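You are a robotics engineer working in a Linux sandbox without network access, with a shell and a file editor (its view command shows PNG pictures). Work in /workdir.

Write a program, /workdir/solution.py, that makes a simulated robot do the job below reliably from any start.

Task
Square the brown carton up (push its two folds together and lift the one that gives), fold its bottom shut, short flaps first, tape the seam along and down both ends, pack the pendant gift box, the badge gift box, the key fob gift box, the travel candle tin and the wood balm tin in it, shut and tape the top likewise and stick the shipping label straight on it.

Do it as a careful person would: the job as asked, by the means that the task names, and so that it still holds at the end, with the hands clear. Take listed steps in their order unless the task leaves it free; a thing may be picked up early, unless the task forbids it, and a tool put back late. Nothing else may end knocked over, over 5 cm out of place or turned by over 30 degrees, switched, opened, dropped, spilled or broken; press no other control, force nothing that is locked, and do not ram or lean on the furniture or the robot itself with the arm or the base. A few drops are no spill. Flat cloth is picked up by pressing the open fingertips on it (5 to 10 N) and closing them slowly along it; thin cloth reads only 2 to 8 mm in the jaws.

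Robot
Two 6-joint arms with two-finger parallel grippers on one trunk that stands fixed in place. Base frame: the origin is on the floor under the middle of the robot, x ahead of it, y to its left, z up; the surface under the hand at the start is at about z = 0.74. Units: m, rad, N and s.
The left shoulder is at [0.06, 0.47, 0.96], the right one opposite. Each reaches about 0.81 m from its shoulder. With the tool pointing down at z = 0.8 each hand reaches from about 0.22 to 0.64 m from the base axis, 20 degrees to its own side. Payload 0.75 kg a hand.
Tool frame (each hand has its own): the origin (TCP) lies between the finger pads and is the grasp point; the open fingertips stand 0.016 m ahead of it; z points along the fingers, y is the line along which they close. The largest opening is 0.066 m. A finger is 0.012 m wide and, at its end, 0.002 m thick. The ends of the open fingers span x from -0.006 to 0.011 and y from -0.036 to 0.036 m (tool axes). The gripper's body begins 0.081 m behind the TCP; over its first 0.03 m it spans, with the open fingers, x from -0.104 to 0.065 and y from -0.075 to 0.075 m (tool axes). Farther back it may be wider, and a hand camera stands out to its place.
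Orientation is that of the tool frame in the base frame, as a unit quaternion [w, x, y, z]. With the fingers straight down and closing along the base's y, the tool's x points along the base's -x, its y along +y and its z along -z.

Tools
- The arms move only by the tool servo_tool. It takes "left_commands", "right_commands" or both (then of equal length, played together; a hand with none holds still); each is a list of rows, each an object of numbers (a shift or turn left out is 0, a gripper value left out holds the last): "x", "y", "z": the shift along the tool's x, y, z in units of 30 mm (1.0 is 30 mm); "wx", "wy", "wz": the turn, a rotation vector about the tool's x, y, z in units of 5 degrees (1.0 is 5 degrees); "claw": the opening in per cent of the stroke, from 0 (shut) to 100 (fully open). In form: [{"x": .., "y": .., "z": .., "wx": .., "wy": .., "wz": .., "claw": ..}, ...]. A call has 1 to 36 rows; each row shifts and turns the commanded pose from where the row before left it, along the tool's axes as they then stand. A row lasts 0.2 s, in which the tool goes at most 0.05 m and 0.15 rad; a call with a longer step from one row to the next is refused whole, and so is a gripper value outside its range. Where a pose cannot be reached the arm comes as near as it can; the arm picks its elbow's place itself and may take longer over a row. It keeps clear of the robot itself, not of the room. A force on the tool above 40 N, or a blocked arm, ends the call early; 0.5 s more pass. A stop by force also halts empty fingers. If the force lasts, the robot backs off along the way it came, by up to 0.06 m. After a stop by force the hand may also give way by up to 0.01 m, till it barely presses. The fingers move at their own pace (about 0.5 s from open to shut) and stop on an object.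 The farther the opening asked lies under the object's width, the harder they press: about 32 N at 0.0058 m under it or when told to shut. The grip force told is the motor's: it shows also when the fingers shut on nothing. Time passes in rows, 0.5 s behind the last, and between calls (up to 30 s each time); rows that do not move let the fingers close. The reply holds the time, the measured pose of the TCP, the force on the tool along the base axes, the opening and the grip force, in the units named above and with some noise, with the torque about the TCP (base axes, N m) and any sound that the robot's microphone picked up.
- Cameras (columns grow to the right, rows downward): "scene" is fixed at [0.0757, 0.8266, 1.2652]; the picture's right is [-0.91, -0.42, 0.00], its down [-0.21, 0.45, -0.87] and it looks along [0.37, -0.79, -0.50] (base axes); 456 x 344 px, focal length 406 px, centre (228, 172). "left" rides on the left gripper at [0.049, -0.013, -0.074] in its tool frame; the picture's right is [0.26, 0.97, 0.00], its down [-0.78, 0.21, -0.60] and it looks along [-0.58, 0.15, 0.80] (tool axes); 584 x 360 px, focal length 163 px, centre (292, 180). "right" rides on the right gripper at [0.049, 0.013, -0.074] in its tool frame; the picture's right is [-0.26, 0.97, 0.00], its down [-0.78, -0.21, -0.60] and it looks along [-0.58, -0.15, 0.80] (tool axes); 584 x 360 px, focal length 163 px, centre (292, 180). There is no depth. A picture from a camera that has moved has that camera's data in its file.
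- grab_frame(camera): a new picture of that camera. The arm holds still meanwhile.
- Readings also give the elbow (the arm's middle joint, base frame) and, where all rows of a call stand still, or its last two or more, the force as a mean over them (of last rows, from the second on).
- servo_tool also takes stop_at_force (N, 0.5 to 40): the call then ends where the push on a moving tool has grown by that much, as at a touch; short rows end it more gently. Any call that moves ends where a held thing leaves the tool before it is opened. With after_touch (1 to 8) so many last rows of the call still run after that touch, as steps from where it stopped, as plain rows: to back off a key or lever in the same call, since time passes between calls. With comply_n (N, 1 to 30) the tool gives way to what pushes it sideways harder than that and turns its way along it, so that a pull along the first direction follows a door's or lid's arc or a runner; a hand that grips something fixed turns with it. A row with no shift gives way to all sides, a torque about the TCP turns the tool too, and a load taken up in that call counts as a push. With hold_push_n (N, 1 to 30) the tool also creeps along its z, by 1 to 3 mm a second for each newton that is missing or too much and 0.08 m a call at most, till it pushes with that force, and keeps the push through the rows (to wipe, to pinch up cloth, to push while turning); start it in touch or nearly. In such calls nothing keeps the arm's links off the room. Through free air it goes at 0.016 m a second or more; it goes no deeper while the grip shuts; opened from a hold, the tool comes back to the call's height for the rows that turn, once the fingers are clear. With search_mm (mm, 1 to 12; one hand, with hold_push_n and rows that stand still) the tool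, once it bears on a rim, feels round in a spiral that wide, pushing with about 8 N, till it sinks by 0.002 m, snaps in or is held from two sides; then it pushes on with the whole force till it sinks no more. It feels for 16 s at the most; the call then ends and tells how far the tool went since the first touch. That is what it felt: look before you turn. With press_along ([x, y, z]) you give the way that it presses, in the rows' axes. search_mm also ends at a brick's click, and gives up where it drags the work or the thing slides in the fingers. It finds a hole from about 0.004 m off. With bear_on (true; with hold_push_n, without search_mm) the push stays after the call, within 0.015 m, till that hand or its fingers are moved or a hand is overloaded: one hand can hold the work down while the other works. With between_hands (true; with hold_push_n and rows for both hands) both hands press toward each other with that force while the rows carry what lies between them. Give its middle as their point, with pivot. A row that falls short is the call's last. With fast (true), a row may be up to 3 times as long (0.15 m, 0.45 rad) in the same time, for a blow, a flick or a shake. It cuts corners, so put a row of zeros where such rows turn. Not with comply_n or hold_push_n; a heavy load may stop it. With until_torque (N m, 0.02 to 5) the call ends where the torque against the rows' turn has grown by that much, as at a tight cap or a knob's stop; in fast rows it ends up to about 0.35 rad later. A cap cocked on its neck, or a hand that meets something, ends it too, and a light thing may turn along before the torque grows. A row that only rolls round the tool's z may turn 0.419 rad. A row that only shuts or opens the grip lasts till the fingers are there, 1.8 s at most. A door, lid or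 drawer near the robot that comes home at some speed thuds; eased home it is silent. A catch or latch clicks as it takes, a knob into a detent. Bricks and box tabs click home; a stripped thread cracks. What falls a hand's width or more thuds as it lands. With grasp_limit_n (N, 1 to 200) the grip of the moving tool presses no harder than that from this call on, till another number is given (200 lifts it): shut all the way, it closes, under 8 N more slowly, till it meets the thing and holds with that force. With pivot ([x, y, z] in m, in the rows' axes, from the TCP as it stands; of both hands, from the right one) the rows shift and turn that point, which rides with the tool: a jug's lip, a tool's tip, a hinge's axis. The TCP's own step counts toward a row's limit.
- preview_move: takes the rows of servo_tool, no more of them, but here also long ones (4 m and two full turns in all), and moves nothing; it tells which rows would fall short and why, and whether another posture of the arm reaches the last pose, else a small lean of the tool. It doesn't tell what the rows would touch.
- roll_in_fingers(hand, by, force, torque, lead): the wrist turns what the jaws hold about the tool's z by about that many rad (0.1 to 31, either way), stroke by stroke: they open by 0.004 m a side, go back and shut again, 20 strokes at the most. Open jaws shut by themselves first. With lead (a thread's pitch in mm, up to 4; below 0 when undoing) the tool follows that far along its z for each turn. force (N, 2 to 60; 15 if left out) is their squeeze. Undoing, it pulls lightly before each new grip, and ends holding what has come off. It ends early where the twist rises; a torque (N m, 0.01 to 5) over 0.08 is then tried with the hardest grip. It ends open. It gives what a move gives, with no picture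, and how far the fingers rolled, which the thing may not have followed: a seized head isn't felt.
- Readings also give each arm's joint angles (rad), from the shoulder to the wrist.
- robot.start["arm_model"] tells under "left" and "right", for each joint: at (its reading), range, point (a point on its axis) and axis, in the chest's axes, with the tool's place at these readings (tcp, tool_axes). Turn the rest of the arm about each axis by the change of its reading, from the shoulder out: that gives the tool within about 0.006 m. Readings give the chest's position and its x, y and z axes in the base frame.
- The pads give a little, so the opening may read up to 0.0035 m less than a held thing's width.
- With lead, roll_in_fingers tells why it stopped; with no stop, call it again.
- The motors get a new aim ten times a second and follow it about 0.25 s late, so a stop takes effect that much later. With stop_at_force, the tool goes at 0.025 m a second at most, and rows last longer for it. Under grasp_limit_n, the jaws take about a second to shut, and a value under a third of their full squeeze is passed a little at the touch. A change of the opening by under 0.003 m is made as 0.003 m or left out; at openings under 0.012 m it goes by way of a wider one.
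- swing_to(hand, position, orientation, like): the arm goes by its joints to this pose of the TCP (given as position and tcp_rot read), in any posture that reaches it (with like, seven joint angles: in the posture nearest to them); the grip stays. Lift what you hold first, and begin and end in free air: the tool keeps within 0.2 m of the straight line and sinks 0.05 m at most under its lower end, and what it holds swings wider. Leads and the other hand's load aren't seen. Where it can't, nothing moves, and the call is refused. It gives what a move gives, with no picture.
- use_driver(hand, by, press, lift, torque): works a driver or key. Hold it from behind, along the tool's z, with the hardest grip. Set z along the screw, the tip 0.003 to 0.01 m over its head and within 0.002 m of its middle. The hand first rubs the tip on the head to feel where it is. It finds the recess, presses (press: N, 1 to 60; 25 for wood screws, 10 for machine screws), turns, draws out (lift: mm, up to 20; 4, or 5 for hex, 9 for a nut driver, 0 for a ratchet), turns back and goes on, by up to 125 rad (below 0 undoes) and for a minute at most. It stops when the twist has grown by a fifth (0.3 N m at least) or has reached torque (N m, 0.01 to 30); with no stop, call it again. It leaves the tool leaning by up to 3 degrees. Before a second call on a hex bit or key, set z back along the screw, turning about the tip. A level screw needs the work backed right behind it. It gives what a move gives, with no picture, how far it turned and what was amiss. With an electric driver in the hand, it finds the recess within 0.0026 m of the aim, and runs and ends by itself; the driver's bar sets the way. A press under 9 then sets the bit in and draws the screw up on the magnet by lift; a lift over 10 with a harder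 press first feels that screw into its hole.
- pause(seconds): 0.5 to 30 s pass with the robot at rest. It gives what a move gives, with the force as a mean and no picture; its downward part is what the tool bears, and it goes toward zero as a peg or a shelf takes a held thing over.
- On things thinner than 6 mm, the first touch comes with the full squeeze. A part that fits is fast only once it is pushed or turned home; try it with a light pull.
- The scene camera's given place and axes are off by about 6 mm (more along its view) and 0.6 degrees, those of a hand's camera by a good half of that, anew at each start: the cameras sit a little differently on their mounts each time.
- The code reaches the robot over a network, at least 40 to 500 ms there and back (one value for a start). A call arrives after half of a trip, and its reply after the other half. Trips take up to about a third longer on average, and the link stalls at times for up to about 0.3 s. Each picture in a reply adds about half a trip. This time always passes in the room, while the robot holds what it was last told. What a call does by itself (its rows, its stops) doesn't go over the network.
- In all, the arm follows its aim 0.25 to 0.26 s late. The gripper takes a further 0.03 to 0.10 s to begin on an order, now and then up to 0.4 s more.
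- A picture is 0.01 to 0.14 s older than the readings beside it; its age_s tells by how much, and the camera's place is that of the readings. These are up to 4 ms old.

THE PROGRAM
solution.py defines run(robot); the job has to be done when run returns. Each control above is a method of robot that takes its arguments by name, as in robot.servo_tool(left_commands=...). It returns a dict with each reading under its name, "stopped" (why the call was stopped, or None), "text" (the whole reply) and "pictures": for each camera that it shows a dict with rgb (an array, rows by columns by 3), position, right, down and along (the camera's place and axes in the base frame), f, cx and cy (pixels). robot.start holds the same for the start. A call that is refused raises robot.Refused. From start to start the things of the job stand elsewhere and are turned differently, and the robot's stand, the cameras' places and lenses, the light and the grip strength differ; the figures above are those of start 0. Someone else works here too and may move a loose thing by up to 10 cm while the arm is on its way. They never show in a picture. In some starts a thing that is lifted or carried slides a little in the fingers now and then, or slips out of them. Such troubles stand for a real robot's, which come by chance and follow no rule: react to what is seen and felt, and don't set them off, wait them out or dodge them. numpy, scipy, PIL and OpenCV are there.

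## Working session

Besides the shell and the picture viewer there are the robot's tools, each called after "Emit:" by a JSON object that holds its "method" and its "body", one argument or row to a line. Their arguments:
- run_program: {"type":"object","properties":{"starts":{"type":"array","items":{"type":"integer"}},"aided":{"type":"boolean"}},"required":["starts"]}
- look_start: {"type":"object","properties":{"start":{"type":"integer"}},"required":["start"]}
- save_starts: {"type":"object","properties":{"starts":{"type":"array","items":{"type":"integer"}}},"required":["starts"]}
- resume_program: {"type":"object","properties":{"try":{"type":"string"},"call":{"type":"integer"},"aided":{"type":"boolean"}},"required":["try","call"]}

Start 0 reads:
clock: 0.0
left_position: [0.3327, 0.3654, 1.0098]
left_tcp_rot: [-0.005, 0.0, 1.0, 0.003]
left_wrist_force: [0.4, 0.3, -0.6]
left_ft_torque: [0.0, 0.03, 0.0]
left_finger_gap: 0.0659
left_grip_force: 0.1
left_joint angles: [0.367, -0.197, 0.0, 1.957, 0.0, 1.395, 0.367]
left_elbow: [0.0601, 0.47, 1.2661]
right_position: [0.2885, -0.0099, 1.0628]
right_tcp_rot: [-0.004, -0.003, 1.0, -0.008]
right_wrist_force: [1.4, 1.7, 2.3]
right_ft_torque: [-0.06, 0.06, -0.02]
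right_finger_gap: 0.0659
right_grip_force: 0.1
right_joint angles: [1.11, 0.7, 0.0, 0.49, 0.0, 1.969, 1.105]
right_elbow: [0.1661, -0.256, 1.151]
chest position: [-0.0, -0.0, 0.96]
chest axes: [[1.0, 0.0, 0.0], [0.0, 1.0, 0.0], [0.0, 0.0, 1.0]]
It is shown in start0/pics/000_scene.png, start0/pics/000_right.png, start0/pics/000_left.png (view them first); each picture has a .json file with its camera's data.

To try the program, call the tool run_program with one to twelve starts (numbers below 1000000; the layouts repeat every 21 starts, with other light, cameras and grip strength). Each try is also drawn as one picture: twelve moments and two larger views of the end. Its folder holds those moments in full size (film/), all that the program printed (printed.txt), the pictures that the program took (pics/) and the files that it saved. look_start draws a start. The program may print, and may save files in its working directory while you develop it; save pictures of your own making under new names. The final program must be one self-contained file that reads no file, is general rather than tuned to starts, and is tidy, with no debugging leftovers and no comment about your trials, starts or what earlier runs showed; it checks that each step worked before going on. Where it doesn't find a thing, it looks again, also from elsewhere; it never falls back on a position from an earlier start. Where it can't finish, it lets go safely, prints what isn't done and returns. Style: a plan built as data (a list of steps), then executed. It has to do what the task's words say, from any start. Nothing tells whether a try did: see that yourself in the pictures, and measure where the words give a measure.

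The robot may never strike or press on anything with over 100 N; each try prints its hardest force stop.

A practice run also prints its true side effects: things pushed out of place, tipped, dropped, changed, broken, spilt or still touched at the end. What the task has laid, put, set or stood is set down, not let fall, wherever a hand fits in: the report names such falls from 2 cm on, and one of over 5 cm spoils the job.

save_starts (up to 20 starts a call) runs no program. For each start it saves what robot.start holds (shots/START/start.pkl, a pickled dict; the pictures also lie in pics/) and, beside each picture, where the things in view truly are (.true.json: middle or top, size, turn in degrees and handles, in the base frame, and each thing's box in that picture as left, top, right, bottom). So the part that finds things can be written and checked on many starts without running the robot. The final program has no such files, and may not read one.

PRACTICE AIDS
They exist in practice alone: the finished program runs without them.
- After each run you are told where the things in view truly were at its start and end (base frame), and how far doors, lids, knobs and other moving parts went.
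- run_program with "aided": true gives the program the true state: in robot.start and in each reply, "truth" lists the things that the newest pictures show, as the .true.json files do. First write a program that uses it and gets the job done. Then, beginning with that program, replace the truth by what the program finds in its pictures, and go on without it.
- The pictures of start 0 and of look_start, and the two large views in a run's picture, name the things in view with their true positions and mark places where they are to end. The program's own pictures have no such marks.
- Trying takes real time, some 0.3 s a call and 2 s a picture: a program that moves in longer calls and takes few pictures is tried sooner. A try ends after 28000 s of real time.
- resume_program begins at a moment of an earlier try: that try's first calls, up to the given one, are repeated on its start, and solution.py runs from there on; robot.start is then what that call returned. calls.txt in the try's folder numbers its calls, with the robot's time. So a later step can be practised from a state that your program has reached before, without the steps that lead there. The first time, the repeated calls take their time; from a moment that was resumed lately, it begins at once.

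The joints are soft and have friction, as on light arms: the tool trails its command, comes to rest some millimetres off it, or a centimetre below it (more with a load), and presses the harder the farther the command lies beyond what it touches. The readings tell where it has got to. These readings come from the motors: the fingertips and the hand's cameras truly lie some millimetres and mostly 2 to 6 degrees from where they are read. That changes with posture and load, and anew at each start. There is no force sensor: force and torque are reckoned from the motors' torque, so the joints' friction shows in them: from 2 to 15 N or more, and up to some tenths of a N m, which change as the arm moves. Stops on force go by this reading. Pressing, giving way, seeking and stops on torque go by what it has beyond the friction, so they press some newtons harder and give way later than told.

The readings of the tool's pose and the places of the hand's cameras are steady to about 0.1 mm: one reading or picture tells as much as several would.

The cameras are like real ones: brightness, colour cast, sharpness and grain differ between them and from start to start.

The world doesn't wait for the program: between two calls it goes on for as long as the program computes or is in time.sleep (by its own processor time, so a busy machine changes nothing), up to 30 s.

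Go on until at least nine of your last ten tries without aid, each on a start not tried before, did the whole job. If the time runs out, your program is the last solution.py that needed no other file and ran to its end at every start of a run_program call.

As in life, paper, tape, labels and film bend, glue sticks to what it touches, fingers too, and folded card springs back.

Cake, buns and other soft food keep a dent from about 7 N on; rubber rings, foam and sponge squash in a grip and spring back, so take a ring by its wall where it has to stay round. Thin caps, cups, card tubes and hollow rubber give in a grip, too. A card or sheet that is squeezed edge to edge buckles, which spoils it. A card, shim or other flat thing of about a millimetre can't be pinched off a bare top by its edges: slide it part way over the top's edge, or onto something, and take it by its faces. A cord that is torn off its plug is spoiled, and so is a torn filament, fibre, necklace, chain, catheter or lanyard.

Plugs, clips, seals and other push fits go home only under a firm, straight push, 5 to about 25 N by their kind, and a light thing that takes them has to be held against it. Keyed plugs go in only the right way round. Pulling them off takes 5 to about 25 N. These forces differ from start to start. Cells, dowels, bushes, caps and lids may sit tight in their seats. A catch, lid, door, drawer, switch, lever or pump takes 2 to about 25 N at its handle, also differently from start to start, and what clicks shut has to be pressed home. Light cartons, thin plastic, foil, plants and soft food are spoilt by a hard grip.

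```bash
cd /workdir; ls -laR . | head -50; nproc; free -g; python3 --version
```

```text
.:
total 16
drwxr-xr-x  4 agent agent 4096 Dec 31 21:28 .
drwxr-xr-x 22 root  root  4096 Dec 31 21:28 ..
drwxr-xr-x  2 agent agent 4096 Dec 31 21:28 pics
drwxr-xr-x  3 agent agent 4096 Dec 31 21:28 start0

./pics:
total 8
drwxr-xr-x 2 agent agent 4096 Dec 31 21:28 .
drwxr-xr-x 4 agent agent 4096 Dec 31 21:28 ..

./start0:
total 12
drwxr-xr-x 3 agent agent 4096 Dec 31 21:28 .
drwxr-xr-x 4 agent agent 4096 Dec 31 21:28 ..
drwxr-xr-x 2 agent agent 4096 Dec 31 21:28 pics

./start0/pics:
total 924
drwxr-xr-x 2 agent agent   4096 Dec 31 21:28 .
drwxr-xr-x 3 agent agent   4096 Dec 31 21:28 ..
-rw-r--r-- 1 agent agent    198 Jan  1  1970 000_left.json
-rw-r--r-- 1 agent agent 358488 Jan  1  1970 000_left.png
-rw-r--r-- 1 agent agent    200 Jan  1  1970 000_right.json
-rw-r--r-- 1 agent agent 323064 Jan  1  1970 000_right.png
-rw-r--r-- 1 agent agent    198 Jan  1  1970 000_scene.json
-rw-r--r-- 1 agent agent 237738 Jan  1  1970 000_scene.png
2
               total        used        free      shared  buff/cache   available
Mem:               3           0           3           0           0           3
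Swap:              0           0           0
Python 3.13.15
```

View /workdir/start0/pics/000_scene.png

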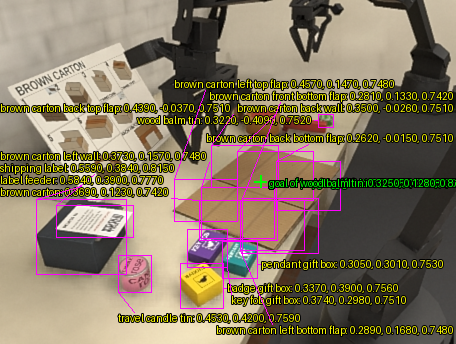

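View /workdir/start0/pics/000_right.png

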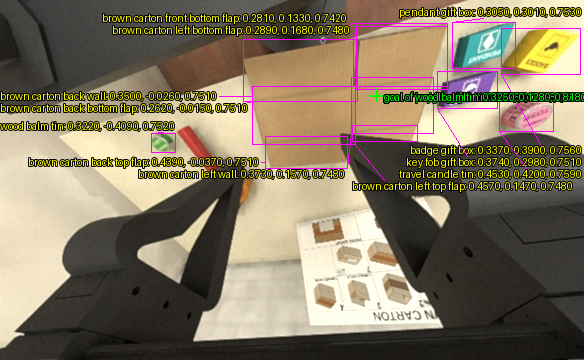

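View /workdir/start0/pics/000_left.png

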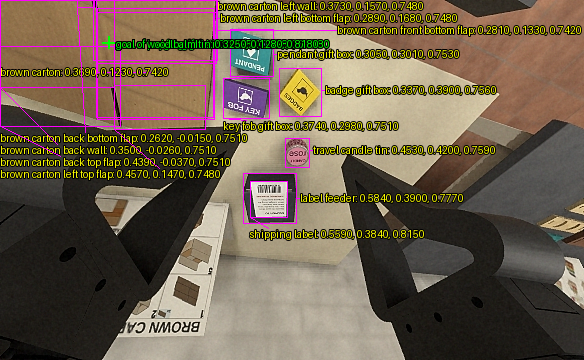

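Emit:
{"method": "save_starts", "body": {
  "starts": [0,1,2,3,4,5,6,7,8,9]
}}

```text
shots/0: start.pkl, pics/000_scene.true.json, pics/000_right.true.json, pics/000_left.true.json
shots/1: start.pkl, pics/000_scene.true.json, pics/000_right.true.json, pics/000_left.true.json
shots/2: start.pkl, pics/000_scene.true.json, pics/000_right.true.json, pics/000_left.true.json
shots/3: start.pkl, pics/000_scene.true.json, pics/000_right.true.json, pics/000_left.true.json
shots/4: start.pkl, pics/000_scene.true.json, pics/000_right.true.json, pics/000_left.true.json
shots/5: start.pkl, pics/000_scene.true.json, pics/000_right.true.json, pics/000_left.true.json
shots/6: start.pkl, pics/000_scene.true.json, pics/000_right.true.json, pics/000_left.true.json
shots/7: start.pkl, pics/000_scene.true.json, pics/000_right.true.json, pics/000_left.true.json
shots/8: start.pkl, pics/000_scene.true.json, pics/000_right.true.json, pics/000_left.true.json
shots/9: start.pkl, pics/000_scene.true.json, pics/000_right.true.json, pics/000_left.true.json
```

```bash
cd /workdir; cat start0/pics/*.json; ls -R shots | head -30; pip list 2>/dev/null
```

```text
{"position": [0.2848, 0.3522, 1.0849], "right": [-0.2553, 0.9668, 0.0077], "down": [0.7819, 0.2018, 0.5899], "along": [0.5687, 0.1566, -0.8075], "f": 162.8, "cx": 292.0, "cy": 180.0, "age_s": 0.118}{"position": [0.2413, 0.0047, 1.1369], "right": [0.2514, 0.9677, -0.0172], "down": [0.7812, -0.1924, 0.5938], "along": [0.5713, -0.1627, -0.8044], "f": 162.8, "cx": 292.0, "cy": 180.0, "age_s": 0.107}{"position": [0.0757, 0.8266, 1.2652], "right": [-0.9061, -0.4231, 0.0], "down": [-0.2105, 0.4509, -0.8674], "along": [0.367, -0.7859, -0.4976], "f": 406.4, "cx": 228.0, "cy": 172.0, "age_s": 0.122}shots:
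0
1
2
3
4
5
6
7
8
9

shots/0:
pics
start.pkl

shots/0/pics:
000_left.json
000_left.png
000_left.true.json
000_right.json
000_right.png
000_right.true.json
000_scene.json
000_scene.png
000_scene.true.json

shots/1:
pics
start.pkl
```

Emit:
{"method": "save_starts", "body": {
  "starts": [10,11,12,13,14,15,16,17,18,19,20]
}}

```text
shots/10: start.pkl, pics/000_scene.true.json, pics/000_right.true.json, pics/000_left.true.json
shots/11: start.pkl, pics/000_scene.true.json, pics/000_right.true.json, pics/000_left.true.json
shots/12: start.pkl, pics/000_scene.true.json, pics/000_right.true.json, pics/000_left.true.json
shots/13: start.pkl, pics/000_scene.true.json, pics/000_right.true.json, pics/000_left.true.json
shots/14: start.pkl, pics/000_scene.true.json, pics/000_right.true.json, pics/000_left.true.json
shots/15: start.pkl, pics/000_scene.true.json, pics/000_right.true.json, pics/000_left.true.json
shots/16: start.pkl, pics/000_scene.true.json, pics/000_right.true.json, pics/000_left.true.json
shots/17: start.pkl, pics/000_scene.true.json, pics/000_right.true.json, pics/000_left.true.json
shots/18: start.pkl, pics/000_scene.true.json, pics/000_right.true.json, pics/000_left.true.json
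shots/19: start.pkl, pics/000_scene.true.json, pics/000_right.true.json, pics/000_left.true.json
shots/20: start.pkl, pics/000_scene.true.json, pics/000_right.true.json, pics/000_left.true.json
```

```bash
cd /workdir; cat shots/0/pics/000_scene.true.json; echo; python3 -c "
import pickle
d=pickle.load(open('shots/0/start.pkl','rb'))
for k,v in d.items():
    if k=='pictures': print({c:{kk:(vv if kk!='rgb' else vv.shape) for kk,vv in p.items()} for c,p in v.items()})
    else: print(k,':',v)
"; python3 -c "import cv2,scipy,numpy,PIL;print(cv2.__version__,scipy.__version__,numpy.__version__,PIL.__version__)"; python3 -c "import matplotlib"; python3 -c "import mujoco"
```

```text
{"time_s": 0.0, "things": [{"name": "brown carton", "centre": [0.369, 0.123, 0.742], "size": [0.22, 0.101, 0.004], "yaw": -97.0, "tilt": 0, "foot_top_z": [0.74, 0.743], "box": [199, 200, 277, 240]}, {"name": "pendant gift box", "centre": [0.305, 0.301, 0.753], "size": [0.06, 0.045, 0.026], "yaw": -88.0, "tilt": 0, "foot_top_z": [0.74, 0.766], "box": [222, 241, 257, 278]}, {"name": "brown carton inside", "top": [0.325, 0.128, 0.818], "size": [0.208, 0.138], "yaw": -97.0}, {"name": "badge gift box", "centre": [0.337, 0.39, 0.756], "size": [0.052, 0.052, 0.032], "yaw": -115.0, "tilt": 0, "foot_top_z": [0.74, 0.772], "box": [180, 263, 223, 308]}, {"name": "key fob gift box", "centre": [0.374, 0.298, 0.751], "size": [0.075, 0.046, 0.022], "yaw": -90.0, "tilt": 0, "foot_top_z": [0.74, 0.762], "box": [187, 229, 227, 267]}, {"name": "travel candle tin", "centre": [0.453, 0.42, 0.759], "size": [0.052, 0.049, 0.038], "yaw": -74.0, "tilt": 0, "foot_top_z": [0.74, 0.778], "box": [118, 255, 151, 292]}, {"name": "wood balm tin", "centre": [0.322, -0.409, 0.752], "size": [0.046, 0.044, 0.024], "yaw": -76.0, "tilt":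 0, "foot_top_z": [0.74, 0.764], "box": [318, 114, 333, 127]}, {"name": "shipping label", "centre": [0.559, 0.384, 0.815], "size": [0.076, 0.114, 0.0], "yaw": -76.0, "tilt": 0, "foot_top_z": [0.814, 0.816], "box": [56, 205, 133, 237]}, {"name": "brown carton back bottom flap", "centre": [0.262, -0.015, 0.751], "handles": [[0.228, -0.047, 0.751]], "moves": "turns", "axis": [-0.12, -0.99, 0.0], "pivot": [0.3, -0.02, 0.751], "now": 0.0, "shut_open": [90.0, 0.0], "box": [276, 161, 340, 210]}, {"name": "brown carton back wall", "centre": [0.35, -0.026, 0.751], "moves": "turns", "axis": [-0.99, 0.12, 0.0], "pivot": [0.337, -0.135, 0.749], "now": 178.0, "shut_open": [90.0, 0.0], "box": [237, 151, 313, 200]}, {"name": "brown carton left bottom flap", "centre": [0.289, 0.168, 0.748], "handles": [[0.256, 0.148, 0.749]], "moves": "turns", "axis": [-0.12, -0.99, 0.03], "pivot": [0.327, 0.163, 0.748], "now": 0.0, "shut_open": [90.0, 0.0], "box": [240, 200, 304, 250]}, {"name": "brown carton left wall", "centre": [0.373, 0.157, 0.748], "moves": "turns", "axis": [-0.99, 0.12, 0.0], "pivot": [0.364, 0.083, 0.749], "now": 2.0, "shut_open": [90.0, 0.0], "box": [201, 187, 274, 238]}, {"name": "label feeder", "centre": [0.584, 0.39, 0.777], "size": [0.12, 0.118, 0.075], "yaw": -76.0, "tilt": 0, "foot_top_z": [0.74, 0.815], "box": [36, 199, 126, 274]}, {"name": "brown carton back top flap", "centre": [0.439, -0.037, 0.751], "handles": [[0.468, -0.041, 0.751]], "moves": "turns", "axis": [0.12, 0.99, 0.0], "pivot": [0.401, -0.032, 0.751], "now": 0.0, "shut_open": [90.0, 0.0], "box": [211, 145, 278, 187]}, {"name": "brown carton front bottom flap", "centre": [0.281, 0.133, 0.742], "handles": [[0.255, 0.173, 0.742]], "moves": "turns", "axis": [0.12, 0.99, 0.0], "pivot": [0.319, 0.129, 0.742], "now":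 0.0, "shut_open": [90.0, 0.0], "box": [242, 198, 318, 253]}, {"name": "brown carton left top flap", "centre": [0.457, 0.147, 0.748], "handles": [[0.487, 0.143, 0.748]], "moves": "turns", "axis": [0.12, 0.99, -0.03], "pivot": [0.419, 0.152, 0.748], "now": 0.0, "shut_open": [90.0, 0.0], "box": [174, 179, 237, 221]}]}
stopped : None
text : clock: 0.0
left_position: [0.3327, 0.3654, 1.0098]
left_tcp_rot: [-0.005, 0.0, 1.0, 0.003]
left_wrist_force: [0.4, 0.3, -0.6]
left_ft_torque: [0.0, 0.03, 0.0]
left_finger_gap: 0.0659
left_grip_force: 0.1
left_joint angles: [0.367, -0.197, 0.0, 1.957, 0.0, 1.395, 0.367]
left_elbow: [0.0601, 0.47, 1.2661]
right_position: [0.2885, -0.0099, 1.0628]
right_tcp_rot: [-0.004, -0.003, 1.0, -0.008]
right_wrist_force: [1.4, 1.7, 2.3]
right_ft_torque: [-0.06, 0.06, -0.02]
right_finger_gap: 0.0659
right_grip_force: 0.1
right_joint angles: [1.11, 0.7, 0.0, 0.49, 0.0, 1.969, 1.105]
right_elbow: [0.1661, -0.256, 1.151]
chest position: [-0.0, -0.0, 0.96]
chest axes: [[1.0, 0.0, 0.0], [0.0, 1.0, 0.0], [0.0, 0.0, 1.0]]
clock : 0.0
left_position : [0.3327, 0.3654, 1.0098]
left_tcp_rot : [-0.005, 0.0, 1.0, 0.003]
left_wrist_force : [0.4, 0.3, -0.6]
left_ft_torque : [0.0, 0.03, 0.0]
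left_finger_gap : 0.0659
left_grip_force : 0.1
left_joint angles : [0.367, -0.197, 0.0, 1.957, 0.0, 1.395, 0.367]
left_elbow : [0.0601, 0.47, 1.2661]
right_position : [0.2885, -0.0099, 1.0628]
right_tcp_rot : [-0.004, -0.003, 1.0, -0.008]
right_wrist_force : [1.4, 1.7, 2.3]
right_ft_torque : [-0.06, 0.06, -0.02]
right_finger_gap : 0.0659
right_grip_force : 0.1
right_joint angles : [1.11, 0.7, 0.0, 0.49, 0.0, 1.969, 1.105]
right_elbow : [0.1661, -0.256, 1.151]
chest position : [-0.0, -0.0, 0.96]
chest axes : [[1.0, 0.0, 0.0], [0.0, 1.0, 0.0], [0.0, 0.0, 1.0]]
{'scene': {'position': array([0.0757, 0.8266, 1.2652]), 'right': array([-0.9061, -0.4231,  0.    ]), 'down': array([-0.2105,  0.4509, -0.8674]), 'along': array([ 0.367 , -0.7859, -0.4976]), 'f': 406.4, 'cx': 228.0, 'cy': 172.0, 'age_s': 0.122, 'rgb': (344, 456, 3)}, 'right': {'position': array([0.2413, 0.0047, 1.1369]), 'right': array([ 0.2514,  0.9677, -0.0172]), 'down': array([ 0.7812, -0.1924,  0.5938]), 'along': array([ 0.5713, -0.1627, -0.8044]), 'f': 162.8, 'cx': 292.0, 'cy': 180.0, 'age_s': 0.107, 'rgb': (360, 584, 3)}, 'left': {'position': array([0.2848, 0.3522, 1.0849]), 'right': array([-0.2553,  0.9668,  0.0077]), 'down': array([0.7819, 0.2018, 0.5899]), 'along': array([ 0.5687,  0.1566, -0.8075]), 'f': 162.8, 'cx': 292.0, 'cy': 180.0, 'age_s': 0.118, 'rgb': (360, 584, 3)}}
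arm_model : {'left': {'at': [0.36704, -0.19705, 0.0, 1.95617, -0.00052, 1.39434, 0.36565], 'range': [[-3.05433, 3.05433], [-1.81514, 1.22173], [0.0, 0.0], [0.03491, 3.10669], [-3.05433, 3.05433], [-1.8326, 2.19911], [-3.05433, 3.05433]], 'point': [[0.06, 0.47, -0.048], [0.06, 0.47, 0.0], [0.06, 0.47, 0.0], [0.0597, 0.4701, 0.3059], [0.2431, 0.3996, 0.2684], [0.3348, 0.3644, 0.2497], [0.3336, 0.3649, 0.1449]], 'axis': [[0.0, 0.0, -1.0], [0.3588, 0.9334, 0.0], [0.0, 0.0, 0.0], [0.3588, 0.9334, 0.0], [-0.9169, 0.3524, 0.1873], [0.3589, 0.9334, 0.0006], [0.011, -0.0049, 0.9999]], 'slides': [False, False, False, False, False, False, False], 'tcp': [0.3327, 0.3654, 0.0499], 'tool_axes': [[-0.9999, 0.0006, 0.0102], [0.0006, 1.0, 0.0049], [-0.0102, 0.0049, -0.9999]]}, 'right': {'at': [1.10985, 0.70023, 0.0, 0.49026, 0.00035, 1.96925, 1.10427], 'range': [[-3.05433, 3.05433], [-1.81514, 1.22173], [0.0, 0.0], [0.03491, 3.10669], [-3.05433, 3.05433], [-1.8326, 2.19911], [-3.05433, 3.05433]], 'point': [[0.06, -0.47, -0.0481], [0.06, -0.47, 0.0], [0.06, -0.47, 0.0], [0.1663, -0.2561, 0.191], [0.2489, -0.0897, 0.2653], [0.2902, -0.0066, 0.3024], [0.2893, -0.0083, 0.1976]], 'axis': [[0.0, 0.0, 1.0], [-0.8956, 0.4449, 0.0], [0.0, 0.0, 0.0], [-0.8956, 0.4449, 0.0], [0.4131, 0.8316, 0.3712], [-0.8957, 0.4448, 0.0003], [-0.0084, -0.0162, -0.9998]], 'slides': [False, False, False, False, False, False, False], 'tcp': [0.2886, -0.0098, 0.1027], 'tool_axes': [[-1.0, -0.0047, 0.0077], [-0.0048, 0.9999, -0.0162], [-0.0076, -0.0162, -0.9998]]}}
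4.12.0 1.16.1 2.3.5 12.3.0Traceback (most recent call last):
  File "<string>", line 1, in <module>
    import matplotlib
ModuleNotFoundError: No module named 'matplotlib'
```

```bash
cd /workdir; python3 -c "import mujoco; print(mujoco.__version__)"; mkdir -p w; cat > w/mont.py <<'E'
import sys,cv2,numpy as np
def mont(files,out,cols=2,scale=1.0,labels=None):
    ims=[cv2.imread(f) if isinstance(f,str) else f for f in files]
    ims=[cv2.resize(i,None,fx=scale,fy=scale,interpolation=cv2.INTER_CUBIC if scale>1 else cv2.INTER_AREA) for i in ims]
    h=max(i.shape[0] for i in ims);w=max(i.shape[1] for i in ims)
    rows=(len(ims)+cols-1)//cols
    M=np.zeros((rows*h,cols*w,3),np.uint8)
    for k,i in enumerate(ims):
        r,c=divmod(k,cols);M[r*h:r*h+i.shape[0],c*w:c*w+i.shape[1]]=i
        l=labels[k] if labels else (files[k][-24:] if isinstance(files[k],str) else str(k))
        cv2.putText(M,l,(c*w+3,r*h+12),0,0.42,(0,0,0),3);cv2.putText(M,l,(c*w+3,r*h+12),0,0.42,(0,255,255),1)
    cv2.imwrite(out,M)
if __name__=='__main__':
    mont(sys.argv[4:],sys.argv[1],int(sys.argv[2]),float(sys.argv[3]))
E
python3 w/mont.py w/a.png 1 3 shots/0/pics/000_scene.png; python3 w/mont.py w/b.png 1 2.5 shots/0/pics/000_right.png; python3 w/mont.py w/c.png 4 1 $(for i in 1 2 3 4 5 6 7 8 9 10 11 12; do echo shots/$i/pics/000_scene.png; done)
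```

```text
3.10.0
```

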